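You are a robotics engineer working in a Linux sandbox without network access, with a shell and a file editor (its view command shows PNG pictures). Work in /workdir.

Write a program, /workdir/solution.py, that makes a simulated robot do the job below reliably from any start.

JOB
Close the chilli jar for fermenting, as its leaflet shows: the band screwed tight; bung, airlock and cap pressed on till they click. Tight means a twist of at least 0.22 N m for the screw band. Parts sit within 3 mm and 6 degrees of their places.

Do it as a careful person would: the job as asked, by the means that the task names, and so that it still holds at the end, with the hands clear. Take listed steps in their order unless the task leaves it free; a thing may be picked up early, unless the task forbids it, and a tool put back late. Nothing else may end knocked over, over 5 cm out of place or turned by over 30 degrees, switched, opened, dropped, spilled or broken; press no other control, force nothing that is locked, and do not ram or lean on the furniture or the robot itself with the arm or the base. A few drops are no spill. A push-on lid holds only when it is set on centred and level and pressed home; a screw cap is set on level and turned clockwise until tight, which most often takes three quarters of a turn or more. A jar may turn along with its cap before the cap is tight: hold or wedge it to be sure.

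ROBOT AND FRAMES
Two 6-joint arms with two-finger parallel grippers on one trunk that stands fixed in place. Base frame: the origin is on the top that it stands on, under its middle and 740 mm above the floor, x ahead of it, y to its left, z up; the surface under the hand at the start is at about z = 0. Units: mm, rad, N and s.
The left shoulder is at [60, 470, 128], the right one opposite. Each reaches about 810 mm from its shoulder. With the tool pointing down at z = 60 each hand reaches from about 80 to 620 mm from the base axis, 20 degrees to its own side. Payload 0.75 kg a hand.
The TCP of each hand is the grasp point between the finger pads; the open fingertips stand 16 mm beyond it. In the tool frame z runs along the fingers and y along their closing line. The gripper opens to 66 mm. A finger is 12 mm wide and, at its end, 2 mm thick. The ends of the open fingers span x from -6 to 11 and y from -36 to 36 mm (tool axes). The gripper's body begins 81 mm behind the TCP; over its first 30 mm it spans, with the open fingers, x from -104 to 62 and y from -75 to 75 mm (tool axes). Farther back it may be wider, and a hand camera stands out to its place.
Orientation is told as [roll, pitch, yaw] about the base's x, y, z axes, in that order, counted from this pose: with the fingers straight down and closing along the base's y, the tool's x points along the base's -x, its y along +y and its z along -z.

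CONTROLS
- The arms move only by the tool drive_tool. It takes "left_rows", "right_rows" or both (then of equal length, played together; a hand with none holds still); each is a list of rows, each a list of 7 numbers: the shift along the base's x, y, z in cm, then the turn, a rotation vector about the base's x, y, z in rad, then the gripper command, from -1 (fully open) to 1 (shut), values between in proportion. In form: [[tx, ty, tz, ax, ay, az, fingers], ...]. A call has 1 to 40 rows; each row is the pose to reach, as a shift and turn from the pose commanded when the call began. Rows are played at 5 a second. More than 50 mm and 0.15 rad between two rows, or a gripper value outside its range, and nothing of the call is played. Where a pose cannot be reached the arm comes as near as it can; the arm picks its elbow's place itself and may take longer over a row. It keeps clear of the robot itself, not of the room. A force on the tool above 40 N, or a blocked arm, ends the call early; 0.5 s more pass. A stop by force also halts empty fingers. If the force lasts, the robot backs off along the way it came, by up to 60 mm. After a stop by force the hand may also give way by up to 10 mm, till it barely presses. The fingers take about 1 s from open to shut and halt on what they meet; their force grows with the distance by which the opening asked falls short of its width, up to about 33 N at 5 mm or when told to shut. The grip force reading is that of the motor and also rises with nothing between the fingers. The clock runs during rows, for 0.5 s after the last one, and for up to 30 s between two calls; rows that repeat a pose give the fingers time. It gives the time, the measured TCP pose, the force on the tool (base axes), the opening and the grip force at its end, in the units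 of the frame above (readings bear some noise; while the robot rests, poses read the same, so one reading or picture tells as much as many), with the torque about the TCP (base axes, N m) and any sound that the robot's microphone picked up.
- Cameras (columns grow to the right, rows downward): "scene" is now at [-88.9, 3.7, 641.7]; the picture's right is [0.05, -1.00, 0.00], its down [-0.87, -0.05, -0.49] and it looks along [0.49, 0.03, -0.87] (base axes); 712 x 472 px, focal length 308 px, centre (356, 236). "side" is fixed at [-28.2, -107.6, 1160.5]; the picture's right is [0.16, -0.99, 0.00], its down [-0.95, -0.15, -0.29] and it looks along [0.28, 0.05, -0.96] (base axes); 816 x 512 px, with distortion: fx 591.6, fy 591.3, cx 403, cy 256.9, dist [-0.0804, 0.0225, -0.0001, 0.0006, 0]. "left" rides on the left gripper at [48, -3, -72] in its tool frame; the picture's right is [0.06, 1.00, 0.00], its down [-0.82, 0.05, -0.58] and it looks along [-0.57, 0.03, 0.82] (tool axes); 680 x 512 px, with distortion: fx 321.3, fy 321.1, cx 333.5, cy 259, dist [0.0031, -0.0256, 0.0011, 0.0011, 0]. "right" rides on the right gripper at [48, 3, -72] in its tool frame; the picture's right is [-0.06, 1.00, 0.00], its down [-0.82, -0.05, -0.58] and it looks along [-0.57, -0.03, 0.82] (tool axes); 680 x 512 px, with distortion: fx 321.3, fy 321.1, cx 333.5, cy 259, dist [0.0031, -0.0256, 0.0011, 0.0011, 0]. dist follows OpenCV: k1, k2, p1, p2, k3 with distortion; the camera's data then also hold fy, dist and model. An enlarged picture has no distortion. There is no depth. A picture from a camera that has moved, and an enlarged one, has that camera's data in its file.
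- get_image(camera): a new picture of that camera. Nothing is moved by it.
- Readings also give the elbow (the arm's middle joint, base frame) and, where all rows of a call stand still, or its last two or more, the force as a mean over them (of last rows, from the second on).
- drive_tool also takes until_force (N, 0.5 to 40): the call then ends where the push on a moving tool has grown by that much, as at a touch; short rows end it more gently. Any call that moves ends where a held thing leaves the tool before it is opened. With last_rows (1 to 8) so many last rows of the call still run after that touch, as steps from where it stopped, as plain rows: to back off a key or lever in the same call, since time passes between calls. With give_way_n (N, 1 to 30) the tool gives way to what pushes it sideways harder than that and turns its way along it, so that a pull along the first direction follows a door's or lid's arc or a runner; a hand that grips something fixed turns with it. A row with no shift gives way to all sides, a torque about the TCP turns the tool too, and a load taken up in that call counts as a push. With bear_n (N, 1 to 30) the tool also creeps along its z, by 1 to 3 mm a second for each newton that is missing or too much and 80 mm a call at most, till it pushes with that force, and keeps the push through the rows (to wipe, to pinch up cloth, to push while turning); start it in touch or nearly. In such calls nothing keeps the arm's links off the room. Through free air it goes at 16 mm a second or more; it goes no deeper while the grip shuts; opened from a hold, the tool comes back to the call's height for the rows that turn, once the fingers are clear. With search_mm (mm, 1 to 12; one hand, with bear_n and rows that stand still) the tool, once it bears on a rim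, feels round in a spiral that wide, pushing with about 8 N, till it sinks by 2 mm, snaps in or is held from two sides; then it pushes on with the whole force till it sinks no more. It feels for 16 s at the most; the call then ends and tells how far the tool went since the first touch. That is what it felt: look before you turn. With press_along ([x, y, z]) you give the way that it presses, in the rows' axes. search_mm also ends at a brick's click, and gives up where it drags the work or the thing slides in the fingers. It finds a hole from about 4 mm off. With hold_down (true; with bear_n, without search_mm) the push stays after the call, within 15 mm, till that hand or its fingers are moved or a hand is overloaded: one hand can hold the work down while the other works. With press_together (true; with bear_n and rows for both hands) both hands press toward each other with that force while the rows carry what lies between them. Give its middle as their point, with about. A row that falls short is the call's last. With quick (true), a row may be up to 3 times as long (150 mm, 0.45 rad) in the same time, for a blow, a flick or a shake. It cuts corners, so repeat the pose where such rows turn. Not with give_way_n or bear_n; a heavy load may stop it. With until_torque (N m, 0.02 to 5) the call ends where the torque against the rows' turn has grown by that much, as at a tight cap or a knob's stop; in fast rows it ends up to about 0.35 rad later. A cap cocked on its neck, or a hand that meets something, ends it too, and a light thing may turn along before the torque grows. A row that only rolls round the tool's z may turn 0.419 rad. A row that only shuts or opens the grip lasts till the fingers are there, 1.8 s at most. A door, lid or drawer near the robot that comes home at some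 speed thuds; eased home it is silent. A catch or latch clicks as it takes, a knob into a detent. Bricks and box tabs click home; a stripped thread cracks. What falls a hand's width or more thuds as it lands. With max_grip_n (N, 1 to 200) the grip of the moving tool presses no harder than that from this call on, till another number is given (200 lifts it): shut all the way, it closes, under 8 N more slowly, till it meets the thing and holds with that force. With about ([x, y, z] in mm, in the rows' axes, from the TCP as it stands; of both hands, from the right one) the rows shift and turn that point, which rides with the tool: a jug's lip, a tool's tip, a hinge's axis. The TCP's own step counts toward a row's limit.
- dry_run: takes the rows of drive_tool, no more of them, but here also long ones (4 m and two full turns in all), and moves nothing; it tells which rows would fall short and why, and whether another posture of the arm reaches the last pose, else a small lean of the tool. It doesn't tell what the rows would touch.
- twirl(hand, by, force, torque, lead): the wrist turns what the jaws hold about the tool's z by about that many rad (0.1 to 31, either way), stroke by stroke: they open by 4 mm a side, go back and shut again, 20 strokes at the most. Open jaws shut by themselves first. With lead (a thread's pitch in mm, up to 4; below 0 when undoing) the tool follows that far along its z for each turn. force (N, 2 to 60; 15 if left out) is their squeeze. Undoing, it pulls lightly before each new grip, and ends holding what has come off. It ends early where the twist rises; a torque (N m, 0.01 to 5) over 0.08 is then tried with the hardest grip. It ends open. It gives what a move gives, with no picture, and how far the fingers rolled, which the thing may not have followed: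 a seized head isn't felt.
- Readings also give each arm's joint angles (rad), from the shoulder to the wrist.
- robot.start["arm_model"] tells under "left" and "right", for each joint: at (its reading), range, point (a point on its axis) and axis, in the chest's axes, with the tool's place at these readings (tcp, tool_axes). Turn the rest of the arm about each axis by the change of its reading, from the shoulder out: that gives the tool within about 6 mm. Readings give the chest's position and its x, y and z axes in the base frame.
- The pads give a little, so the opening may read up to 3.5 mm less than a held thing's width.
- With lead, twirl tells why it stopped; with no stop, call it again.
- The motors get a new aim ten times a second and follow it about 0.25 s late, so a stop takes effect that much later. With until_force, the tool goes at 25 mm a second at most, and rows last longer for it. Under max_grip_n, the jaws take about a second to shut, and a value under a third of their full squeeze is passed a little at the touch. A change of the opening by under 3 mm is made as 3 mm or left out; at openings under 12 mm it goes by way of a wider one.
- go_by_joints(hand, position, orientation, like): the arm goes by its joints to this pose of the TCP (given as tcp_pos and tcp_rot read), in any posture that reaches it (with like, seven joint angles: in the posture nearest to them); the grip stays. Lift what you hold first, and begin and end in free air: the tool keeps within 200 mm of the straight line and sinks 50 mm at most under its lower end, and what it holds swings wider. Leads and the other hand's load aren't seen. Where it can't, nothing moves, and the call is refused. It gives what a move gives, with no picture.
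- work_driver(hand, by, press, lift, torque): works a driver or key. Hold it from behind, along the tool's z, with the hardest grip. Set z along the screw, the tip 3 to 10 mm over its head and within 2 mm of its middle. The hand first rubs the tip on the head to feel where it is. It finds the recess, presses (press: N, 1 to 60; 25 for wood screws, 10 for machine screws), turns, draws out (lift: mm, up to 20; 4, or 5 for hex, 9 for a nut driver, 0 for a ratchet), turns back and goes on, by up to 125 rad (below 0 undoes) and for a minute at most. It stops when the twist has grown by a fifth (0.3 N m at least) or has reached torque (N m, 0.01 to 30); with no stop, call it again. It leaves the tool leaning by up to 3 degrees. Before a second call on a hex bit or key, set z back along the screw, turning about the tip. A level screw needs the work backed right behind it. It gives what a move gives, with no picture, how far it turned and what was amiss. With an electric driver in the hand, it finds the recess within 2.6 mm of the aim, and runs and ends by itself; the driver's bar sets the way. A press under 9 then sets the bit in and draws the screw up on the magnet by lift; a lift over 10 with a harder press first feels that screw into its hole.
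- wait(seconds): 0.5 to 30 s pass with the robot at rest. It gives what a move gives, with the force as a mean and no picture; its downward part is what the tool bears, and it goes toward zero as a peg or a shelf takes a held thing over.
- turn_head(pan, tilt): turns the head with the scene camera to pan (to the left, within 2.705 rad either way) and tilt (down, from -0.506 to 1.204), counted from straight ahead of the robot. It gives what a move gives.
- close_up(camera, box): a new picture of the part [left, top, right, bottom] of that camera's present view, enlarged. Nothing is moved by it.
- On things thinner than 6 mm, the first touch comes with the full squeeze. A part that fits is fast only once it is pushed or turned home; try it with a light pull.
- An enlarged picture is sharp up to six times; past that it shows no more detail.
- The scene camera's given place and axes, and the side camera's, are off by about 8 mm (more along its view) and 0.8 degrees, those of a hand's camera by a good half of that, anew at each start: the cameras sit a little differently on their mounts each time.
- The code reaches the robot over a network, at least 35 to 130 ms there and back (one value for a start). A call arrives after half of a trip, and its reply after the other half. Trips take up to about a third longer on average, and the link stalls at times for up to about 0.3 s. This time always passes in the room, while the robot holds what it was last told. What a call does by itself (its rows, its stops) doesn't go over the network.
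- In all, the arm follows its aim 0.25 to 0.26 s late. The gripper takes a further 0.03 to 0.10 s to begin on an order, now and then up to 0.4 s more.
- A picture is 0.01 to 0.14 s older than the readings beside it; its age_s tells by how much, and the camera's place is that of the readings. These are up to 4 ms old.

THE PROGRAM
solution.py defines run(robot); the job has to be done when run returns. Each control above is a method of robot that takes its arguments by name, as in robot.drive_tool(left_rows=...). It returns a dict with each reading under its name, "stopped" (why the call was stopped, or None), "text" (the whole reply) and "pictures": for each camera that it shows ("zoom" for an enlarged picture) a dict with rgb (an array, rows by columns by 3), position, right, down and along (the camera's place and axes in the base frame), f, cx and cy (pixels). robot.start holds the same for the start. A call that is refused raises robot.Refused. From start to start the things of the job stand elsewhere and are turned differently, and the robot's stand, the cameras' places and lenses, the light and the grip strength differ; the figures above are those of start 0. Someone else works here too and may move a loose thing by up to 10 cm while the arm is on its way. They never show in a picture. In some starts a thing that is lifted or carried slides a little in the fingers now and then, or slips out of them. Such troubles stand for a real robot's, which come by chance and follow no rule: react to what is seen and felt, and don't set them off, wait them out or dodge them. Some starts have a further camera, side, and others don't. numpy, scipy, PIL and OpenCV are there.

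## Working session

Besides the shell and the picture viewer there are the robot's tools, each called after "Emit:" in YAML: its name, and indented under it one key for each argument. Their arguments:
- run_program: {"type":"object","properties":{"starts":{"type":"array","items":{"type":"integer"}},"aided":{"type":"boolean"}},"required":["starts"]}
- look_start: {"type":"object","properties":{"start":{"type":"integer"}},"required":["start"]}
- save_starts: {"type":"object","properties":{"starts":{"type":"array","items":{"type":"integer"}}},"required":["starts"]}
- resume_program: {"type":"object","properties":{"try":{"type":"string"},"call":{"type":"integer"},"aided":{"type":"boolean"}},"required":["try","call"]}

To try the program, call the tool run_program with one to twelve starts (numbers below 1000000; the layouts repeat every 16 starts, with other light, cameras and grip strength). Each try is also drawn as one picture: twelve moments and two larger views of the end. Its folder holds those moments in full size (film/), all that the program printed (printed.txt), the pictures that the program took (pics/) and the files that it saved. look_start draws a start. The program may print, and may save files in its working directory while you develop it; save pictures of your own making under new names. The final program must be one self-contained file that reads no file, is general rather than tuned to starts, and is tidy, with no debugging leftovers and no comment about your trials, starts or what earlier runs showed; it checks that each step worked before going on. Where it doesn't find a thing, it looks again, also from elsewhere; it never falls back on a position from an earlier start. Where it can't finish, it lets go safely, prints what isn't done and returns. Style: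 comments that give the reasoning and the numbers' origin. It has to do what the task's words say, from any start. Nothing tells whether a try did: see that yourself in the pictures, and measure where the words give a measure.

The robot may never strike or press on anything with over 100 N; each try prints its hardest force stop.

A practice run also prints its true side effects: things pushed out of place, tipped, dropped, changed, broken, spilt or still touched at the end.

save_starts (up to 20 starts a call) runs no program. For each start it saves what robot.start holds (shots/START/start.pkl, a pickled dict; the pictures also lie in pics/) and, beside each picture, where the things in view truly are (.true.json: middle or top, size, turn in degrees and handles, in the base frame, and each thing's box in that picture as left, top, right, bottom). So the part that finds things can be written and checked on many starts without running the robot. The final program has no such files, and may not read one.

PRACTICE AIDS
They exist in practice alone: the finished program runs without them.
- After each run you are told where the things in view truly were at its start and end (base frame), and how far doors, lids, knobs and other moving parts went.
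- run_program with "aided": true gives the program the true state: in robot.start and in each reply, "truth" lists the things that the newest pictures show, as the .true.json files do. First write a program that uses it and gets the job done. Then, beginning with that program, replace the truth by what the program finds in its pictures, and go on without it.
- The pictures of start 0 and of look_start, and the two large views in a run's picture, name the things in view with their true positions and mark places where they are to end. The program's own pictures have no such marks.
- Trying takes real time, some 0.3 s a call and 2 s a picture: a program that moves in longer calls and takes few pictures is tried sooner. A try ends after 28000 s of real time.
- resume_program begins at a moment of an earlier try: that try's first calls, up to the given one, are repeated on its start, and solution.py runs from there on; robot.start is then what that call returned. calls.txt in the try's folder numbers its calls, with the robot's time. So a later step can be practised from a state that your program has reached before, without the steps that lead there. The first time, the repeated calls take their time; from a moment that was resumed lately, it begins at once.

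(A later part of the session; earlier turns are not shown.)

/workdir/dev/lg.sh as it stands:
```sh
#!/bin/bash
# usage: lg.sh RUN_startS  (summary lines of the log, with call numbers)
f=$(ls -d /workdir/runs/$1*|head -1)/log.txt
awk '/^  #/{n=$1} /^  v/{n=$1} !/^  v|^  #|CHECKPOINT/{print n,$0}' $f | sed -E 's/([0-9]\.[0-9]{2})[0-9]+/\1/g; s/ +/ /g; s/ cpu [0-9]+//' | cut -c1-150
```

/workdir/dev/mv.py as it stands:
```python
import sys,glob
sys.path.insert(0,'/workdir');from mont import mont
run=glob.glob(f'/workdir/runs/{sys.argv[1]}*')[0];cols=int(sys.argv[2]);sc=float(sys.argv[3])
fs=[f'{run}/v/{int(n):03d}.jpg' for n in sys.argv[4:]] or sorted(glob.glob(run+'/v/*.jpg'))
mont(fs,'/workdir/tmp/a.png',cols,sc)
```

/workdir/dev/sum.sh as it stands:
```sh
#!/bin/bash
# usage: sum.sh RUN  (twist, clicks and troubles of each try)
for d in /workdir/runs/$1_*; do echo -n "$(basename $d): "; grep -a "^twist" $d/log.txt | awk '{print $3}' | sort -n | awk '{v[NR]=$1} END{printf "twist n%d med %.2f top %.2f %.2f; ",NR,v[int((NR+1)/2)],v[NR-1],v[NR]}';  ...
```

Emit:
run_program:
  starts: [116,117,118,119,120,121,122,123,124,125,126,127]

```text
start 116: the program ran to its end; ended at 1093 s after 666 calls; force stops 0; side effects: none; picture: runs/053_start116/film.png
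truly, at the start (base frame, mm): chilli jar middle [148.0, 17.0, 53.0], turned -108.0 degrees; stoneware weight middle [295.0, 137.0, 11.0], turned 50.0 degrees; rubber seal middle [176.0, 263.0, 18.0], turned 58.0 degrees; lid insert middle [405.0, 222.0, 9.0], turned 106.0 degrees; airlock float middle [278.0, 201.0, 18.0], turned -147.0 degrees; screw band middle [330.0, 337.0, 10.0], turned -142.0 degrees; rubber bung middle [176.0, 95.0, 9.0], turned -81.0 degrees; airlock middle [275.0, -110.0, 16.0], turned 75.0 degrees; airlock cap middle [242.0, 30.0, 7.0], turned -127.0 degrees; oak stave middle [377.0, -425.0, 49.0], turned 180.0 degrees; oak stave middle [377.0, -387.0, 49.0], turned 180.0 degrees; oak stave middle [423.0, -425.0, 49.0], turned 180.0 degrees; oak stave middle [377.0, -349.0, 49.0], turned 180.0 degrees; oak stave middle [423.0, -387.0, 49.0], turned 180.0 degrees; top hoop middle [255.0, -470.0, 7.0], turned 90.0 degrees; oak stave middle [423.0, -349.0, 49.0], turned 180.0 degrees
truly, at the end (base frame, mm): chilli jar middle [146.0, 28.0, 53.0], turned -143.0 degrees; stoneware weight middle [145.0, 29.0, 91.0], turned 14.0 degrees; rubber seal middle [146.0, 28.0, 106.0], turned -14.0 degrees; lid insert middle [145.0, 28.0, 112.0], turned 154.0 degrees; airlock float middle [144.0, 27.0, 156.0], turned -117.0 degrees; screw band middle [146.0, 28.0, 105.0], turned 122.0 degrees; rubber bung middle [145.0, 28.0, 122.0], turned -112.0 degrees; airlock middle [145.0, 28.0, 148.0], turned -32.0 degrees; airlock cap middle [145.0, 28.0, 179.0], turned -97.0 degrees; oak stave middle [377.0, -425.0, 49.0], turned 180.0 degrees; oak stave middle [377.0, -387.0, 49.0], turned 180.0 degrees; oak stave middle [423.0, -425.0, 49.0], turned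 180.0 degrees; oak stave middle [377.0, -349.0, 49.0], turned 180.0 degrees; oak stave middle [423.0, -387.0, 49.0], turned 180.0 degrees; top hoop middle [255.0, -470.0, 7.0], turned 90.0 degrees; oak stave middle [423.0, -349.0, 49.0], turned 180.0 degrees
{'the seal is not in its seat': 2, 'the fingers have not closed on the seal': 1, 'the jar is not where it was': 1, 'the seal has left the fingers': 1}

start 117: the program ran to its end; ended at 1438 s after 874 calls; force stops 0; side effects: fj lock on the floor; picture: runs/053_start117/film.png
truly, at the start (base frame, mm): chilli jar middle [35.0, 105.0, 53.0], turned -85.0 degrees; stoneware weight middle [353.0, 254.0, 11.0], turned -81.0 degrees; rubber seal middle [122.0, 291.0, 18.0], turned 92.0 degrees; lid insert middle [293.0, 39.0, 9.0], turned -108.0 degrees; airlock float middle [205.0, 23.0, 18.0], turned -81.0 degrees; screw band middle [427.0, 379.0, 10.0], turned 59.0 degrees; rubber bung middle [196.0, -124.0, 9.0], turned -57.0 degrees; airlock middle [433.0, 212.0, 16.0], turned -173.0 degrees; airlock cap middle [217.0, 88.0, 7.0], turned 91.0 degrees; oak stave middle [377.0, -425.0, 49.0], turned 180.0 degrees; oak stave middle [377.0, -387.0, 49.0], turned 180.0 degrees; oak stave middle [423.0, -425.0, 49.0], turned 180.0 degrees; oak stave middle [377.0, -349.0, 49.0], turned 180.0 degrees; oak stave middle [423.0, -387.0, 49.0], turned 180.0 degrees; top hoop middle [255.0, -470.0, 7.0], turned 90.0 degrees; oak stave middle [423.0, -349.0, 49.0], turned 180.0 degrees
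truly, at the end (base frame, mm): chilli jar middle [31.0, 104.0, 53.0], turned -95.0 degrees; stoneware weight middle [31.0, 104.0, 91.0], turned 0.0 degrees; rubber seal middle [30.0, 104.0, 106.0], turned 171.0 degrees; lid insert middle [31.0, 104.0, 112.0], turned -61.0 degrees; airlock float middle [205.0, 23.0, 18.0], turned -81.0 degrees; screw band middle [31.0, 104.0, 105.0], turned 25.0 degrees; rubber bung middle [31.0, 104.0, 122.0], turned -105.0 degrees; airlock middle [-270.0, 174.0, -724.0], turned 80.0 degrees; airlock cap middle [217.0, 88.0, 7.0], turned 91.0 degrees; oak stave middle [377.0, -425.0, 49.0], turned 180.0 degrees; oak stave middle [377.0, -387.0, 49.0], turned 180.0 degrees; oak stave middle [423.0, -425.0, 49.0], turned 180.0 degrees; oak stave middle [377.0, -349.0, 49.0], turned 180.0 degrees; oak stave middle [423.0, -387.0, 49.0], turned 180.0 degrees; top hoop middle [255.0, -470.0, 7.0], turned 90.0 degrees; oak stave middle [423.0, -349.0, 49.0], turned 180.0 degrees
Not done: airlock, float, cap (neither hand can bring the airlock nearer to its seat).
{'the seal is not in its seat': 1, 'the airlock has met the rim': 1, 'the left arm does not get to its pose': 2, 'the airlock is not in its seat': 1, 'the airlock is not where it was': 2, 'the fingers have not closed on the airlock': 5, 'neither hand can bring the airlock nearer to its seat': 1}

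start 118: the program ran to its end; ended at 895 s after 566 calls; force stops 0; side effects: none; picture: runs/053_start118/film.png
truly, at the start (base frame, mm): chilli jar middle [230.0, 118.0, 53.0], turned -175.0 degrees; stoneware weight middle [139.0, 200.0, 11.0], turned -132.0 degrees; rubber seal middle [312.0, 313.0, 18.0], turned 126.0 degrees; lid insert middle [269.0, 421.0, 9.0], turned -154.0 degrees; airlock float middle [360.0, 144.0, 18.0], turned -84.0 degrees; screw band middle [127.0, 309.0, 10.0], turned -40.0 degrees; rubber bung middle [232.0, -9.0, 9.0], turned 37.0 degrees; airlock middle [235.0, -63.0, 16.0], turned 51.0 degrees; airlock cap middle [101.0, 74.0, 7.0], turned -65.0 degrees; oak stave middle [377.0, -375.0, 49.0], turned 180.0 degrees; oak stave middle [377.0, -337.0, 49.0], turned 180.0 degrees; oak stave middle [423.0, -375.0, 49.0], turned 180.0 degrees; top hoop middle [255.0, -420.0, 7.0], turned 90.0 degrees; oak stave middle [423.0, -337.0, 49.0], turned 180.0 degrees; seal rest middle [312.0, 313.0, 8.0], turned 126.0 degrees; oak stave middle [377.0, -299.0, 49.0], turned 180.0 degrees
truly, at the end (base frame, mm): chilli jar middle [232.0, 116.0, 53.0], turned 180.0 degrees; stoneware weight middle [232.0, 116.0, 91.0], turned -1.0 degrees; rubber seal middle [232.0, 117.0, 106.0], turned 88.0 degrees; lid insert middle [232.0, 117.0, 112.0], turned 155.0 degrees; airlock float middle [233.0, 115.0, 156.0], turned -70.0 degrees; screw band middle [232.0, 116.0, 105.0], turned -64.0 degrees; rubber bung middle [232.0, 117.0, 122.0], turned 38.0 degrees; airlock middle [232.0, 117.0, 148.0], turned 47.0 degrees; airlock cap middle [232.0, 117.0, 179.0], turned -49.0 degrees; oak stave middle [377.0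, -375.0, 49.0], turned 180.0 degrees; oak stave middle [377.0, -337.0, 49.0], turned 180.0 degrees; oak stave middle [423.0, -375.0, 49.0], turned 180.0 degrees; top hoop middle [255.0, -420.0, 7.0], turned 90.0 degrees; oak stave middle [423.0, -337.0, 49.0], turned 180.0 degrees; oak stave middle [377.0, -299.0, 49.0], turned 180.0 degrees; stave holder middle [400.0, -375.0, 10.0], turned -90.0 degrees
{'the weight is not where it was': 1}

start 119: the program ran to its end; ended at 1017 s after 640 calls; force stops 0; side effects: none; picture: runs/053_start119/film.png
truly, at the start (base frame, mm): chilli jar middle [239.0, -95.0, 53.0], turned -125.0 degrees; stoneware weight middle [393.0, 186.0, 11.0], turned -52.0 degrees; rubber seal middle [271.0, 403.0, 18.0], turned 99.0 degrees; lid insert middle [392.0, 363.0, 9.0], turned -146.0 degrees; airlock float middle [335.0, 154.0, 18.0], turned -134.0 degrees; screw band middle [258.0, 71.0, 10.0], turned -124.0 degrees; rubber bung middle [263.0, 155.0, 9.0], turned -128.0 degrees; airlock middle [166.0, 107.0, 16.0], turned 173.0 degrees; airlock cap middle [138.0, -10.0, 7.0], turned 57.0 degrees; airlock holder middle [370.0, -15.0, 13.0], turned -90.0 degrees; seal rest middle [271.0, 403.0, 8.0], turned 99.0 degrees; coffee tower leaflet middle [586.0, -200.0, 133.0], turned 90.0 degrees; oak stave middle [377.0, -349.0, 49.0], turned 180.0 degrees; oak stave middle [423.0, -349.0, 49.0], turned 180.0 degrees; wing nut middle [260.0, -355.0, 11.0], turned -180.0 degrees; fermenting jar leaflet middle [645.0, 286.0, 133.0], turned -85.0 degrees
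truly, at the end (base frame, mm): chilli jar middle [237.0, -93.0, 53.0], turned -151.0 degrees; stoneware weight middle [237.0, -93.0, 91.0], turned -79.0 degrees; rubber seal middle [238.0, -93.0, 106.0], turned 9.0 degrees; lid insert middle [237.0, -93.0, 112.0], turned 24.0 degrees; airlock float middle [238.0, -91.0, 156.0], turned 135.0 degrees; screw band middle [237.0, -93.0, 105.0], turned 146.0 degrees; rubber bung middle [237.0, -93.0, 122.0], turned -149.0 degrees; airlock middle [237.0, -93.0, 148.0], turned 53.0 degrees; airlock cap middle [237.0, -93.0, 179.0], turned -3.0 degrees; oak stave middle [377.0, -425.0, 49.0], turned 180.0 degrees; oak stave middle [377.0, -387.0, 49.0], turned 180.0 degrees; oak stave middle [423.0, -425.0, 49.0], turned 180.0 degrees; oak stave middle [377.0, -349.0, 49.0], turned 180.0 degrees; oak stave middle [423.0, -387.0, 49.0], turned 180.0 degrees; top hoop middle [255.0, -470.0, 7.0], turned 90.0 degrees; oak stave middle [423.0, -349.0, 49.0], turned 180.0 degrees
{'the insert is not where it was': 1, 'the right arm does not get to its pose': 1}

start 120: the program ran to its end; ended at 1038 s after 640 calls; force stops 0; side effects: none; picture: runs/053_start120/film.png
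truly, at the start (base frame, mm): chilli jar middle [121.0, -122.0, 53.0], turned 23.0 degrees; stoneware weight middle [175.0, 152.0, 11.0], turned 164.0 degrees; rubber seal middle [178.0, 231.0, 18.0], turned 89.0 degrees; lid insert middle [93.0, 104.0, 9.0], turned -159.0 degrees; airlock float middle [289.0, -26.0, 18.0], turned 122.0 degrees; screw band middle [341.0, 257.0, 10.0], turned 54.0 degrees; rubber bung middle [285.0, 24.0, 9.0], turned -23.0 degrees; airlock middle [336.0, 142.0, 16.0], turned -113.0 degrees; airlock cap middle [246.0, 114.0, 7.0], turned 151.0 degrees; airlock holder middle [370.0, -15.0, 13.0], turned -90.0 degrees; oak stave middle [377.0, -349.0, 49.0], turned -180.0 degrees; seal rest middle [178.0, 231.0, 8.0], turned 89.0 degrees; oak stave middle [423.0, -349.0, 49.0], turned -180.0 degrees; coffee tower leaflet middle [586.0, -200.0, 133.0], turned 90.0 degrees; oak stave middle [377.0, -387.0, 49.0], turned -180.0 degrees; wing nut middle [260.0, -355.0, 11.0], turned -180.0 degrees
truly, at the end (base frame, mm): chilli jar middle [119.0, -125.0, 53.0], turned 6.0 degrees; stoneware weight middle [119.0, -125.0, 91.0], turned 172.0 degrees; rubber seal middle [119.0, -125.0, 106.0], turned 88.0 degrees; lid insert middle [119.0, -126.0, 112.0], turned 138.0 degrees; airlock float middle [118.0, -127.0, 156.0], turned -150.0 degrees; screw band middle [119.0, -125.0, 105.0], turned -57.0 degrees; rubber bung middle [119.0, -126.0, 122.0], turned 147.0 degrees; airlock middle [119.0, -126.0, 148.0], turned 42.0 degrees; airlock cap middle [119.0, -126.0, 179.0], turned 167.0 degrees; oak stave middle [377.0, -425.0, 49.0], turned -180.0 degrees; oak stave middle [377.0, -387.0, 49.0], turned -180.0 degrees; oak stave middle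 [423.0, -425.0, 49.0], turned -180.0 degrees; oak stave middle [377.0, -349.0, 49.0], turned -180.0 degrees; oak stave middle [423.0, -387.0, 49.0], turned -180.0 degrees; top hoop middle [255.0, -470.0, 7.0], turned 90.0 degrees; oak stave middle [423.0, -349.0, 49.0], turned -180.0 degrees
{'the fingers have not closed on the seal': 1, 'the right arm does not get to its pose': 1}

start 121: the program ran to its end; ended at 872 s after 537 calls; force stops 0; side effects: none; picture: runs/053_start121/film.png
truly, at the start (base frame, mm): chilli jar middle [298.0, 150.0, 53.0], turned -77.0 degrees; stoneware weight middle [214.0, 81.0, 11.0], turned -171.0 degrees; rubber seal middle [336.0, 375.0, 18.0], turned 71.0 degrees; lid insert middle [181.0, 213.0, 9.0], turned 26.0 degrees; airlock float middle [218.0, -13.0, 18.0], turned 24.0 degrees; screw band middle [413.0, 235.0, 10.0], turned 99.0 degrees; rubber bung middle [407.0, -128.0, 9.0], turned -158.0 degrees; airlock middle [299.0, 262.0, 16.0], turned 55.0 degrees; airlock cap middle [176.0, -87.0, 7.0], turned 173.0 degrees; seal rest middle [336.0, 375.0, 8.0], turned 71.0 degrees; airlock holder middle [370.0, -15.0, 13.0], turned -90.0 degrees; fermenting jar leaflet middle [636.0, 280.0, 133.0], turned -76.0 degrees; oak stave middle [377.0, -349.0, 49.0], turned 180.0 degrees; coffee tower leaflet middle [586.0, -200.0, 133.0], turned 90.0 degrees; oak stave middle [423.0, -349.0, 49.0], turned 180.0 degrees; wing nut middle [260.0, -355.0, 11.0], turned -180.0 degrees
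truly, at the end (base frame, mm): chilli jar middle [305.0, 155.0, 53.0], turned -99.0 degrees; stoneware weight middle [306.0, 156.0, 91.0], turned -133.0 degrees; rubber seal middle [305.0, 154.0, 106.0], turned 4.0 degrees; lid insert middle [305.0, 155.0, 112.0], turned 63.0 degrees; airlock float middle [304.0, 156.0, 156.0], turned 42.0 degrees; screw band middle [305.0, 155.0, 105.0], turned 75.0 degrees; rubber bung middle [305.0, 155.0, 122.0], turned -70.0 degrees; airlock middle [305.0, 155.0, 148.0], turned -180.0 degrees; airlock cap middle [305.0, 155.0, 179.0], turned -172.0 degrees; oak stave middle [377.0, -425.0, 49.0], turned 180.0 degrees; oak stave middle [377.0, -387.0, 49.0], turned 180.0 degrees; oak stave middle [423.0, -425.0, 49.0], turned 180.0 degrees; oak stave middle [377.0, -349.0, 49.0], turned 180.0 degrees; oak stave middle [423.0, -387.0, 49.0], turned 180.0 degrees; top hoop middle [255.0, -470.0, 7.0], turned 90.0 degrees; oak stave middle [423.0, -349.0, 49.0], turned 180.0 degrees
{'the bung is not where it was': 1}

start 122: the program ran to its end; ended at 1019 s after 668 calls; force stops 0; side effects: none; picture: runs/053_start122/film.png
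truly, at the start (base frame, mm): chilli jar middle [350.0, 147.0, 53.0], turned 70.0 degrees; stoneware weight middle [265.0, 463.0, 11.0], turned 72.0 degrees; rubber seal middle [209.0, 383.0, 18.0], turned 87.0 degrees; lid insert middle [376.0, 298.0, 9.0], turned -54.0 degrees; airlock float middle [185.0, -26.0, 18.0], turned 42.0 degrees; screw band middle [468.0, 321.0, 10.0], turned -156.0 degrees; rubber bung middle [443.0, 58.0, 9.0], turned 140.0 degrees; airlock middle [267.0, 187.0, 16.0], turned -169.0 degrees; airlock cap middle [246.0, 26.0, 7.0], turned 0.0 degrees; oak stave middle [377.0, -425.0, 49.0], turned 180.0 degrees; oak stave middle [377.0, -387.0, 49.0], turned 180.0 degrees; oak stave middle [423.0, -425.0, 49.0], turned 180.0 degrees; oak stave middle [377.0, -349.0, 49.0], turned 180.0 degrees; oak stave middle [423.0, -387.0, 49.0], turned 180.0 degrees; seal rest middle [209.0, 383.0, 8.0], turned 87.0 degrees; top hoop middle [255.0, -470.0, 7.0], turned 90.0 degrees
truly, at the end (base frame, mm): chilli jar middle [347.0, 149.0, 53.0], turned 44.0 degrees; stoneware weight middle [347.0, 148.0, 91.0], turned -44.0 degrees; rubber seal middle [347.0, 148.0, 106.0], turned 35.0 degrees; lid insert middle [347.0, 148.0, 112.0], turned -125.0 degrees; airlock float middle [349.0, 149.0, 156.0], turned 27.0 degrees; screw band middle [347.0, 149.0, 105.0], turned -164.0 degrees; rubber bung middle [347.0, 148.0, 122.0], turned -15.0 degrees; airlock middle [347.0, 148.0, 148.0], turned 63.0 degrees; airlock cap middle [347.0, 148.0, 180.0], turned -14.0 degrees; oak stave middle [377.0, -425.0, 49.0], turned 180.0 degrees; oak stave middle [377.0, -387.0, 49.0], turned 180.0 degrees; oak stave middle [423.0, -425.0, 49.0], turned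 180.0 degrees; oak stave middle [377.0, -349.0, 49.0], turned 180.0 degrees; oak stave middle [423.0, -387.0, 49.0], turned 180.0 degrees; top hoop middle [255.0, -470.0, 7.0], turned 90.0 degrees; oak stave middle [423.0, -349.0, 49.0], turned 180.0 degrees
{'the bung is not where it was': 1, 'the bung is not in its seat': 1}

start 123: the program ran to its end; ended at 986 s after 621 calls; force stops 0; side effects: none; picture: runs/053_start123/film.png
truly, at the start (base frame, mm): chilli jar middle [218.0, 196.0, 53.0], turned -33.0 degrees; stoneware weight middle [409.0, 369.0, 11.0], turned 179.0 degrees; rubber seal middle [240.0, 331.0, 18.0], turned 86.0 degrees; lid insert middle [269.0, -47.0, 9.0], turned -100.0 degrees; airlock float middle [326.0, 196.0, 18.0], turned 116.0 degrees; screw band middle [433.0, 104.0, 10.0], turned -169.0 degrees; rubber bung middle [458.0, 37.0, 9.0], turned -158.0 degrees; airlock middle [194.0, -101.0, 16.0], turned 117.0 degrees; airlock cap middle [331.0, -235.0, 7.0], turned -63.0 degrees; oak stave middle [377.0, -475.0, 49.0], turned 180.0 degrees; oak stave middle [377.0, -437.0, 49.0], turned 180.0 degrees; oak stave middle [377.0, -399.0, 49.0], turned 180.0 degrees; oak stave middle [423.0, -475.0, 49.0], turned 180.0 degrees; oak stave middle [423.0, -437.0, 49.0], turned 180.0 degrees; oak stave middle [423.0, -399.0, 49.0], turned 180.0 degrees; wing nut middle [260.0, -405.0, 11.0], turned -180.0 degrees
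truly, at the end (base frame, mm): chilli jar middle [218.0, 196.0, 53.0], turned -50.0 degrees; stoneware weight middle [219.0, 196.0, 91.0], turned -168.0 degrees; rubber seal middle [218.0, 197.0, 106.0], turned -21.0 degrees; lid insert middle [218.0, 197.0, 112.0], turned -86.0 degrees; airlock float middle [216.0, 197.0, 156.0], turned 102.0 degrees; screw band middle [218.0, 196.0, 105.0], turned -178.0 degrees; rubber bung middle [218.0, 197.0, 122.0], turned 21.0 degrees; airlock middle [218.0, 197.0, 148.0], turned -74.0 degrees; airlock cap middle [218.0, 197.0, 179.0], turned -78.0 degrees; oak stave middle [377.0, -475.0, 49.0], turned 180.0 degrees; oak stave middle [377.0, -437.0, 49.0], turned 180.0 degrees; oak stave middle [377.0, -399.0, 49.0], turned 180.0 degrees; oak stave middle [423.0, -475.0, 49.0], turned 180.0 degrees; oak stave middle [423.0, -437.0, 49.0], turned 180.0 degrees; oak stave middle [423.0, -399.0, 49.0], turned 180.0 degrees; wing nut middle [260.0, -405.0, 11.0], turned -180.0 degrees
{'the seal is not in its seat': 1, 'the bung is not where it was': 1}

start 124: the program ran to its end; ended at 797 s after 542 calls; force stops 0; side effects: none; picture: runs/053_start124/film.png
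truly, at the start (base frame, mm): chilli jar middle [197.0, 215.0, 53.0], turned -112.0 degrees; stoneware weight middle [415.0, 395.0, 11.0], turned 55.0 degrees; rubber seal middle [202.0, 383.0, 18.0], turned 80.0 degrees; lid insert middle [311.0, 129.0, 9.0], turned -51.0 degrees; airlock float middle [420.0, 85.0, 18.0], turned 27.0 degrees; screw band middle [305.0, 413.0, 10.0], turned 116.0 degrees; rubber bung middle [437.0, 241.0, 9.0], turned -78.0 degrees; airlock middle [182.0, 80.0, 16.0], turned -144.0 degrees; airlock cap middle [229.0, -147.0, 7.0], turned 158.0 degrees; oak stave middle [377.0, -425.0, 49.0], turned 180.0 degrees; seal rest middle [202.0, 383.0, 8.0], turned 80.0 degrees; oak stave middle [377.0, -387.0, 49.0], turned 180.0 degrees; oak stave middle [423.0, -425.0, 49.0], turned 180.0 degrees; oak stave middle [377.0, -349.0, 49.0], turned 180.0 degrees; oak stave middle [423.0, -387.0, 49.0], turned 180.0 degrees; top hoop middle [255.0, -470.0, 7.0], turned 90.0 degrees
truly, at the end (base frame, mm): chilli jar middle [205.0, 218.0, 53.0], turned -128.0 degrees; stoneware weight middle [206.0, 219.0, 91.0], turned 69.0 degrees; rubber seal middle [206.0, 219.0, 106.0], turned 30.0 degrees; lid insert middle [205.0, 218.0, 112.0], turned -85.0 degrees; airlock float middle [205.0, 218.0, 156.0], turned 76.0 degrees; screw band middle [205.0, 218.0, 105.0], turned 26.0 degrees; rubber bung middle [205.0, 218.0, 122.0], turned -46.0 degrees; airlock middle [205.0, 218.0, 148.0], turned 176.0 degrees; airlock cap middle [205.0, 218.0, 179.0], turned 173.0 degrees; oak stave middle [377.0, -425.0, 49.0], turned 180.0 degrees; oak stave middle [377.0, -387.0, 49.0], turned 180.0 degrees; oak stave middle [423.0, -425.0, 49.0], turned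 180.0 degrees; oak stave middle [377.0, -349.0, 49.0], turned 180.0 degrees; oak stave middle [423.0, -387.0, 49.0], turned 180.0 degrees; top hoop middle [255.0, -470.0, 7.0], turned 90.0 degrees; oak stave middle [423.0, -349.0, 49.0], turned 180.0 degrees
{}

start 125: the program ran to its end; ended at 849 s after 552 calls; force stops 0; side effects: none; picture: runs/053_start125/film.png
truly, at the start (base frame, mm): chilli jar middle [71.0, 123.0, 53.0], turned -108.0 degrees; stoneware weight middle [358.0, 136.0, 11.0], turned 137.0 degrees; rubber seal middle [261.0, 343.0, 18.0], turned 106.0 degrees; lid insert middle [341.0, 240.0, 9.0], turned -24.0 degrees; airlock float middle [228.0, -112.0, 18.0], turned -99.0 degrees; screw band middle [140.0, 230.0, 10.0], turned -100.0 degrees; rubber bung middle [250.0, 209.0, 9.0], turned 41.0 degrees; airlock middle [196.0, 110.0, 16.0], turned 111.0 degrees; airlock cap middle [275.0, 11.0, 7.0], turned -51.0 degrees; oak stave middle [377.0, -425.0, 49.0], turned 180.0 degrees; oak stave middle [377.0, -387.0, 49.0], turned 180.0 degrees; oak stave middle [423.0, -425.0, 49.0], turned 180.0 degrees; oak stave middle [377.0, -349.0, 49.0], turned 180.0 degrees; oak stave middle [423.0, -387.0, 49.0], turned 180.0 degrees; top hoop middle [255.0, -470.0, 7.0], turned 90.0 degrees; oak stave middle [423.0, -349.0, 49.0], turned 180.0 degrees
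truly, at the end (base frame, mm): chilli jar middle [76.0, 123.0, 53.0], turned -120.0 degrees; stoneware weight middle [75.0, 123.0, 91.0], turned 169.0 degrees; rubber seal middle [76.0, 123.0, 106.0], turned 76.0 degrees; lid insert middle [76.0, 123.0, 112.0], turned -52.0 degrees; airlock float middle [76.0, 121.0, 156.0], turned -128.0 degrees; screw band middle [76.0, 123.0, 105.0], turned 95.0 degrees; rubber bung middle [76.0, 123.0, 122.0], turned 40.0 degrees; airlock middle [76.0, 123.0, 148.0], turned -45.0 degrees; airlock cap middle [76.0, 123.0, 179.0], turned -12.0 degrees; oak stave middle [377.0, -425.0, 49.0], turned 180.0 degrees; oak stave middle [377.0, -387.0, 49.0], turned 180.0 degrees; oak stave middle [423.0, -425.0, 49.0], turned 180.0 degrees; oak stave middle [377.0, -349.0, 49.0], turned 180.0 degrees; oak stave middle [423.0, -387.0, 49.0], turned 180.0 degrees; top hoop middle [255.0, -470.0, 7.0], turned 90.0 degrees; oak stave middle [423.0, -349.0, 49.0], turned 180.0 degrees
{'the weight is not where it was': 1}

start 126: the program ran to its end; ended at 841 s after 525 calls; force stops 0; side effects: none; picture: runs/053_start126/film.png
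truly, at the start (base frame, mm): chilli jar middle [177.0, 111.0, 53.0], turned 52.0 degrees; stoneware weight middle [249.0, 228.0, 11.0], turned 142.0 degrees; rubber seal middle [339.0, 400.0, 18.0], turned 80.0 degrees; lid insert middle [280.0, 62.0, 9.0], turned -156.0 degrees; airlock float middle [122.0, 25.0, 18.0], turned 111.0 degrees; screw band middle [336.0, 212.0, 10.0], turned 120.0 degrees; rubber bung middle [374.0, 241.0, 9.0], turned -87.0 degrees; airlock middle [452.0, 278.0, 16.0], turned 131.0 degrees; airlock cap middle [182.0, -176.0, 7.0], turned -148.0 degrees; seal rest middle [339.0, 400.0, 8.0], turned 80.0 degrees; fermenting jar leaflet middle [610.0, 336.0, 133.0], turned -92.0 degrees; oak stave middle [377.0, -425.0, 49.0], turned 180.0 degrees; oak stave middle [377.0, -387.0, 49.0], turned 180.0 degrees; oak stave middle [423.0, -425.0, 49.0], turned 180.0 degrees; oak stave middle [377.0, -349.0, 49.0], turned 180.0 degrees; oak stave middle [423.0, -387.0, 49.0], turned 180.0 degrees
truly, at the end (base frame, mm): chilli jar middle [172.0, 112.0, 53.0], turned 34.0 degrees; stoneware weight middle [171.0, 113.0, 91.0], turned 80.0 degrees; rubber seal middle [172.0, 112.0, 106.0], turned 17.0 degrees; lid insert middle [172.0, 112.0, 112.0], turned 155.0 degrees; airlock float middle [172.0, 114.0, 156.0], turned -145.0 degrees; screw band middle [172.0, 112.0, 105.0], turned -21.0 degrees; rubber bung middle [172.0, 112.0, 122.0], turned -119.0 degrees; airlock middle [172.0, 112.0, 148.0], turned 30.0 degrees; airlock cap middle [172.0, 112.0, 179.0], turned 167.0 degrees; oak stave middle [377.0, -425.0, 49.0], turned 180.0 degrees; oak stave middle [377.0, -387.0, 49.0], turned 180.0 degrees; oak stave middle [423.0,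 -425.0, 49.0], turned 180.0 degrees; oak stave middle [377.0, -349.0, 49.0], turned 180.0 degrees; oak stave middle [423.0, -387.0, 49.0], turned 180.0 degrees; top hoop middle [255.0, -470.0, 7.0], turned 90.0 degrees; seal rest middle [339.0, 400.0, 8.0], turned 80.0 degrees
{}

start 127: the program ran to its end; ended at 1121 s after 638 calls; force stops 0; side effects: none; picture: runs/053_start127/film.png
truly, at the start (base frame, mm): chilli jar middle [216.0, 168.0, 53.0], turned 100.0 degrees; stoneware weight middle [243.0, -101.0, 11.0], turned 16.0 degrees; rubber seal middle [123.0, 306.0, 18.0], turned 99.0 degrees; lid insert middle [391.0, 140.0, 9.0], turned 98.0 degrees; airlock float middle [142.0, 149.0, 18.0], turned 111.0 degrees; screw band middle [332.0, 398.0, 10.0], turned -26.0 degrees; rubber bung middle [345.0, -148.0, 22.0], turned -9.0 degrees; airlock middle [457.0, -52.0, 16.0], turned -65.0 degrees; airlock cap middle [339.0, -163.0, 7.0], turned -47.0 degrees; airlock holder middle [370.0, -15.0, 13.0], turned -90.0 degrees; coffee tower leaflet middle [586.0, -200.0, 133.0], turned 90.0 degrees; oak stave middle [377.0, -349.0, 49.0], turned 180.0 degrees; oak stave middle [423.0, -349.0, 49.0], turned 180.0 degrees; seal rest middle [123.0, 306.0, 8.0], turned 99.0 degrees; oak stave middle [377.0, -387.0, 49.0], turned 180.0 degrees; wing nut middle [260.0, -355.0, 11.0], turned -180.0 degrees
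truly, at the end (base frame, mm): chilli jar middle [218.0, 171.0, 53.0], turned 80.0 degrees; stoneware weight middle [217.0, 171.0, 91.0], turned -20.0 degrees; rubber seal middle [218.0, 171.0, 106.0], turned 44.0 degrees; lid insert middle [219.0, 171.0, 112.0], turned 61.0 degrees; airlock float middle [142.0, 149.0, 18.0], turned 111.0 degrees; screw band middle [218.0, 171.0, 105.0], turned -113.0 degrees; rubber bung middle [219.0, 171.0, 122.0], turned -74.0 degrees; airlock middle [457.0, -52.0, 16.0], turned -65.0 degrees; airlock cap middle [339.0, -163.0, 7.0], turned -47.0 degrees; oak stave middle [377.0, -425.0, 49.0], turned 180.0 degrees; oak stave middle [377.0, -387.0, 49.0], turned 180.0 degrees; oak stave middle [423.0, -425.0, 49.0], turned 180.0 degrees; oak stave middle [377.0, -349.0, 49.0], turned 180.0 degrees; oak stave middle [423.0, -387.0, 49.0], turned 180.0 degrees; top hoop middle [255.0, -470.0, 7.0], turned 90.0 degrees; oak stave middle [423.0, -349.0, 49.0], turned 180.0 degrees
Not done: airlock, float, cap (neither hand can bring the airlock nearer to its seat).
{'neither hand can bring the seal nearer to its seat': 1, 'neither hand can bring the airlock nearer to its seat': 12}
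```

```bash
cd /workdir && dev/sum.sh 053; dev/lg.sh 053_start127 | grep -v "twist\|press\|LOWER\|HOLD\|AIM" | head -90
```

```text
053_start116: twist n18 med 0.14 top 0.48 0.62; bung x1 20N -1.2; cap x1 12N -1.3; airlock x1 12N -1.4; 
053_start117: twist n36 med 0.15 top 0.47 0.56; bung x1 20N -1.2;  1 heard=thud, thud 
053_start118: twist n16 med 0.12 top 0.24 0.49; bung x1 24N -1.2; cap x1 8N -1.5; airlock x1 16N -1.3; 
053_start119: twist n21 med 0.19 top 0.42 0.49; bung x1 20N -1.0; cap x1 8N -0.9; airlock x1 16N -1.3; 
053_start120: twist n18 med 0.13 top 0.36 0.40; bung x1 16N -1.1; cap x1 6N -1.2; airlock x1 12N -1.6; 
053_start121: twist n18 med 0.15 top 0.34 0.41; bung x1 18N -1.2; cap x1 10N -1.4; airlock x1 14N -1.1; 
053_start122: twist n21 med 0.21 top 0.43 0.52; bung x1 22N -1.1; cap x1 ; airlock x1 14N -1.3; 
053_start123: twist n17 med 0.17 top 0.37 0.65; bung x1 22N -1.3; cap x1 8N -1.1; airlock x1 12N -1.0; 
053_start124: twist n19 med 0.10 top 0.29 0.40; bung x1 18N -1.3; cap x1 8N -1.5; airlock x1 12N -1.6; 
053_start125: twist n28 med 0.08 top 0.31 0.41; bung x1 20N -1.3; cap x1 8N -1.2; airlock x1 16N -1.1; 
053_start126: twist n17 med 0.23 top 0.47 0.62; bung x1 18N -0.3; cap x1 6N -0.8; airlock x1 12N -1.0; 
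053_start127: twist n17 med 0.14 top 0.41 0.64; bung x1 20N -1.1; 
v62 FIND seal [ 348.02 -158.29 0. ]
v84 FOUND seal [ 336. -159. 0.] [0. 0. 1.] 0.0
v84 FIND insert None
v113 FOUND insert [386. 142. -0.] [0. 0. 1.] 0.0
v127 jar (array([210.4, 169.4, 0. ]), array([0., 0., 1.])) 0.0 True None False
v127 weight (array([240.4, -99.2, -0.1]), array([0., 0., 1.])) 0.0 True None False
v127 seal (array([ 335.6, -158.5, 0. ]), array([0., 0., 1.])) 0.0 True None False
v127 insert (array([385.4, 142.4, -0. ]), array([0., 0., 1.])) 0.0 True None False
v127 band (array([324. , 399.3, -0. ]), array([0., 0., 1.])) 0.0 True None False
v127 bung (array([ 344.8, -144.1, 4.2]), array([0., 0., 1.])) 4.00 True None False
v127 airlock (array([467.9, -78.6, 16. ]), array([-0.42, 0.91, 0. ])) 0.0 True None False
v127 float (array([136.7, 149.5, 0.1]), array([0., 0., 1.])) 0.0 True None False
v127 cap (array([ 335.7, -161. , 3.9]), array([0., 0., 1.])) 4.00 True None False
v127 STEP weight t 229.6
v127 PICK weight right cost 1.1 lean 0 at [240. -99. -0.] [0. 0. 1.] q [-1.1 0.35 1.78 -0.02 1.01 -0.32]
#148 STEP weight t 260.4
#148 PUTDOWN weight [180. 0. 0.] [0. 0. 1.]
#161 STEP weight t 282.2
#161 PICK weight left cost 1.0 lean 0 at [180. 0. 0.] [0. 0. 1.] q [ 1.33 0.57 1.4 -0.01 1.13 -0.02]
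#180 STEP weight t 312.3
#180 SETON weight q [1.11 0.02 1.96 0. 1.13 0.02]
#203 STEP weight t 345.4
v206 CHECK weight [-0.04 0.06 0.2 ] 0.28 0 0.48
v206 STEP seal t 348.5
v206 TROUBLE neither hand can bring the seal nearer to its seat
#207 STEP seal t 350.6
#207 FIND seal [ 335.94 -159.62 0. ]
v233 FOUND seal [115. 306. 16.] [0. 0. 1.] 16.0
v233 PICK seal left cost 6.1 lean 0 at [115. 306. 16.] [0. 0. 1.] q [ 1.11 -0.38 2.66 0. 0.82 0.02]
#251 STEP seal t 414.9
#251 SETON seal q [ 1.06 0.04 1.89 -0. 1.18 -0.56]
#267 NESTLE 1.5 [0.3 0.8 2.8]
#270 NESTLE 2.5 [0.5 0.5 2.8]
#275 STEP seal t 455.4
v279 CHECK seal [ 0.07 0.02 -0.4 ] 3.44 0 0.07
v279 STEP insert t 461.5
v279 PICK insert left cost 1.2 lean 0 at [386. 142. -0.] [0. 0. 1.] q [ 0.8 0.51 1.53 -0. 1.07 -0.55]
#295 STEP insert t 484.3
#295 SETON insert q [ 1.12 -0. 1.91 -0. 1.2 -0.5 ]
#314 STEP insert t 510.3
v318 CHECK insert [ 0.08 -0.03 -0.23] 0.09 0 0.67
v318 STEP band t 516.2
v318 PICK band left cost 1.3 lean 0 at [325. 399. -0.] [0. 0. 1.] q [ 0.27 -0. 2.34 -0. 0.78 -0.04]
#333 STEP band t 535.7
#333 SETON band q [ 1.11 -0. 1.95 -0. 1.16 0.55]
#359 STEP band t 590.4
v365 CHECK band [-0.02 0.01 2.3 ] 0.42 2.31 0.85
#389 LEFT -0.64
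#391 STEP band t 653.6
v395 CHECK band [-0.01 0. -0.18] 0.44 0 0.61
v395 STEP bung t 661.1
v395 PICK bung right cost 7.8 lean 0 at [ 344. -144. 4.] [0. 0. 1.] q [-0.84 0.41 1.68 -0.02 1.04 0.2 ]
#414 STEP bung t 695.0
#414 PUTDOWN bung [180. 0. 0.] [0. 0. 1.]
#425 STEP bung t 715.0
#425 PICK bung left cost 1.1 lean 0 at [180. 0. 0.] [0. 0. 1.] q [ 1.33 0.58 1.41 0. 1.12 -0.02]
#449 STEP bung t 752.0
#449 SETON bung q [ 1.1 -0.02 1.9 0. 1.23 -0.51]
#464 STEP bung t 775.0
v468 CHECK bung [ 0.17 -0.02 0.11] 0.93 0.24 0.54
#482 LEFT -0.45
#484 STEP bung t 811.1
v487 STEP airlock t 814.2
v487 TROUBLE neither hand can bring the airlock nearer to its seat
#488 STEP airlock t 816.5
#488 FIND airlock [467.95 -78.58 0. ]
v495 FOUND airlock [467. -79. 16.] [-0.42 0.91 0. ] 0.0
v495 TROUBLE neither hand can bring the airlock nearer to its seat
#496 STEP airlock t 833.8
#496 FIND airlock [466.69 -79.28 0. ]
v509 FOUND airlock [467. -79. 16.] [-0.42 0.91 0. ] 0.0
v509 TROUBLE neither hand can bring the airlock nearer to its seat
#510 STEP airlock t 861.5
#510 FIND airlock [466.97 -79.18 0. ]
v523 FOUND airlock [467. -79. 16.] [-0.42 0.91 0. ] 0.0
v523 TROUBLE neither hand can bring the airlock nearer to its seat
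#524 STEP airlock t 888.7
#524 FIND airlock [467.03 -79.1 0. ]
v537 FOUND airlock [467. -79. 16.] [-0.42 0.91 0. ] 0.0
v537 TROUBLE neither hand can bring the airlock nearer to its seat
#538 STEP airlock t 916.4
#538 FIND airlock [466.65 -79.25 0. ]
v551 FOUND airlock [467. -79. 16.] [-0.42 0.91 0. ] 0.0
v551 TROUBLE neither hand can bring the airlock nearer to its seat
#552 STEP airlock t 943.3
#552 FIND airlock [466.78 -79.34 0. ]
v565 FOUND airlock [467. -79. 16.] [-0.42 0.91 0. ] 0.0
v565 TROUBLE neither hand can bring the airlock nearer to its seat
#566 STEP airlock t 971.5
#566 FIND airlock [466.69 -79.34 0. ]
```

```bash
cd /workdir && dev/lg.sh 053_start117 | awk '/STEP airlock/{f=1} f' | head -120
```

```text
v545 STEP airlock t 823.8
v545 PICK airlock left cost 5.7 lean 90 at [403. 205. 16.] [0.99 0.13 0. ] q [ 0.59 0.49 1.56 -0. 1.11 -2.41]
#561 LOWER [-0.6 0.8 -2.4]
#563 STEP airlock t 852.8
#563 SETON airlock q [1.05 0.38 2.07 1.38 1.75 0.69]
v569 HOLD airlock True d [ 5. -1.2 -7.2] tilt 6.5 w 30.6
v569 AIM [ 34.7 103.1 130.4] mark [ 34.9 101.8 -0. ]
v571 HOLD airlock True d [-2.4 -0.7 -1.8] tilt 2.1 w 30.6
v571 AIM [ 34.4 102.8 130. ] mark [ 34.9 101.8 -0. ]
#576 LOWER [ 0. -0.2 17.3]
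#577 NESTLE 1.5 [-0.3 0.8 17.1]
#579 LOWER [ 0.3 0. 17.1]
#580 NESTLE 2.5 [-0. 0.1 17.2]
#582 LOWER [ 0.3 -0.3 17.2]
#582 TROUBLE the airlock has met the rim
#584 STEP airlock t 894.7
#584 SETON airlock q [ 2.21 0.42 2.17 -1.55 1.78 -0.52]
v591 HOLD airlock True d [ 1.7 -0.4 -0.5] tilt 1.6 w 30.6
v591 AIM [ 36.3 103.4 130.8] mark [ 34.9 101.8 0. ]
v594 HOLD airlock True d [ 5.2 -1.8 -2.9] tilt 4.8 w 30.6
v594 AIM [ 36.4 103.1 130.4] mark [ 34.9 101.8 0. ]
#601 TROUBLE the left arm does not get to its pose
#602 STEP airlock t 924.0
#602 SETON airlock q [1.18 0.63 1.67 1.16 2.09 0.85]
v609 HOLD airlock True d [-2.5 0.9 -4.4] tilt 5.0 w 30.3
v609 AIM [ 32.3 106.9 130.4] mark [ 34.8 101.9 0. ]
v611 HOLD airlock True d [-2.1 -0.7 -0.9] tilt 3.2 w 30.3
v611 AIM [ 32.1 106.9 130.4] mark [ 34.8 101.9 0. ]
#619 LOWER [-0. 0.4 5.7]
#620 NESTLE 1.5 [-1.2 0.5 5.7]
#622 LOWER [-1. -0.1 5.6]
#623 NESTLE 2.5 [-1.8 0.6 5.4]
#625 LOWER [-1.2 0.4 5.8]
#628 STEP airlock t 973.3
v633 TROUBLE the airlock is not in its seat
#634 STEP airlock t 985.8
#634 FIND airlock [ 34.83 101.95 0. ]
v675 FOUND airlock [406. 42. 42.] [-1. 0. 0.] 26.0
v675 PICK airlock left cost 7.9 lean 40 at [406. 42. 42.] [-1. 0. 0.] q [ 1.24 0.55 1.65 -1.09 0.98 1.92]
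v681 TROUBLE the airlock is not where it was
#682 STEP airlock t 1105.0
#682 FIND airlock [406.22 41.94 0. ]
v704 FOUND airlock [340. 34. 42.] [ 1. -0. 0.] 26.0
v704 PICK airlock left cost 8.3 lean 90 at [340. 34. 42.] [ 1. -0. 0.] q [ 0.93 0.73 1.04 -0. 1.39 -2.2 ]
#727 LOWER [ 0.3 0.1 -0.2]
#728 TROUBLE the fingers have not closed on the airlock
#731 STEP airlock t 1210.0
#731 PICK airlock left cost 10.3 lean 90 at [340. 34. 42.] [ 1. -0. 0.] q [ 0.93 0.73 1.04 -0. 1.39 -2.2 ]
#751 LOWER [-0.6 0.5 -4.6]
#752 TROUBLE the fingers have not closed on the airlock
#755 STEP airlock t 1239.0
#755 PICK airlock left cost 12.3 lean 90 at [340. 34. 42.] [ 1. -0. 0.] q [ 0.93 0.73 1.04 -0. 1.39 -2.2 ]
#763 TROUBLE the left arm does not get to its pose
#764 STEP airlock t 1251.1
#764 PICK airlock left cost 14.3 lean 90 at [340. 34. 42.] [ 1. -0. 0.] q [ 0.93 0.73 1.04 -0. 1.39 -2.2 ]
#780 LOWER [-1.2 1.2 -3.5]
#781 TROUBLE the fingers have not closed on the airlock
#784 STEP airlock t 1275.2
#784 PICK airlock left cost 16.3 lean 90 at [340. 34. 42.] [ 1. -0. 0.] q [ 0.93 0.73 1.04 -0. 1.39 -2.2 ]
#807 LOWER [-1.3 0.7 -0.6]
#808 TROUBLE the fingers have not closed on the airlock
#811 STEP airlock t 1306.7
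#811 PICK airlock left cost 16.5 lean 90 at [340. 34. 42.] [ 1. -0. 0.] q [ 0.87 0.58 1.34 0.19 1.05 -2.35]
#829 LOWER [-1.8 0.9 -3.3]
#830 TROUBLE the fingers have not closed on the airlock
#833 STEP airlock t 1334.3
#833 PICK airlock right cost 17.5 lean 90 at [340. 34. 42.] [ 1. -0. 0.] q [-0.96 0.79 0.95 -0.18 1.16 2.18]
v844 TROUBLE the airlock is not where it was
#845 STEP airlock t 1360.1
#845 FIND airlock [339.54 34.12 0. ]
v871 FOUND airlock [ -95. -135. 16.] [0.68 0.73 0. ] 0.0
v871 TROUBLE neither hand can bring the airlock nearer to its seat
#874 END 1438.4
```

```bash
cd /workdir && ls runs/053_start117/v | grep jpg | tr '\n' ' ' | cut -c1-900; python3 dev/mv.py 053_start117 3 0.65 569 571 591 594 609 611 633
```

```text
003.jpg 004.jpg 005.jpg 006.jpg 007.jpg 008.jpg 013.jpg 016.jpg 018.jpg 021.jpg 023.jpg 026.jpg 027.jpg 028.jpg 029.jpg 030.jpg 031.jpg 035.jpg 038.jpg 040.jpg 043.jpg 045.jpg 049.jpg 050.jpg 051.jpg 052.jpg 053.jpg 054.jpg 058.jpg 062.jpg 064.jpg 074.jpg 077.jpg 100.jpg 104.jpg 106.jpg 110.jpg 120.jpg 123.jpg 139.jpg 144.jpg 146.jpg 158.jpg 160.jpg 173.jpg 176.jpg 180.jpg 182.jpg 185.jpg 200.jpg 203.jpg 215.jpg 219.jpg 221.jpg 238.jpg 240.jpg 269.jpg 286.jpg 304.jpg 322.jpg 338.jpg 355.jpg 371.jpg 387.jpg 404.jpg 420.jpg 438.jpg 454.jpg 471.jpg 476.jpg 478.jpg 482.jpg 501.jpg 504.jpg 522.jpg 525.jpg 545.jpg 550.jpg 552.jpg 567.jpg 569.jpg 571.jpg 589.jpg 591.jpg 594.jpg 607.jpg 609.jpg 611.jpg 633.jpg 637.jpg 638.jpg 639.jpg 640.jpg 641.jpg 642.jpg 643.jpg 647.jpg 651.jpg 655.jpg 659.jpg 663.jpg 669.jpg 675.jpg 679.jpg 681.jpg 685.jpg 686.jpg 687.jpg 688.jpg 689.jpg 690.jpg 691.jpg 695.
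```

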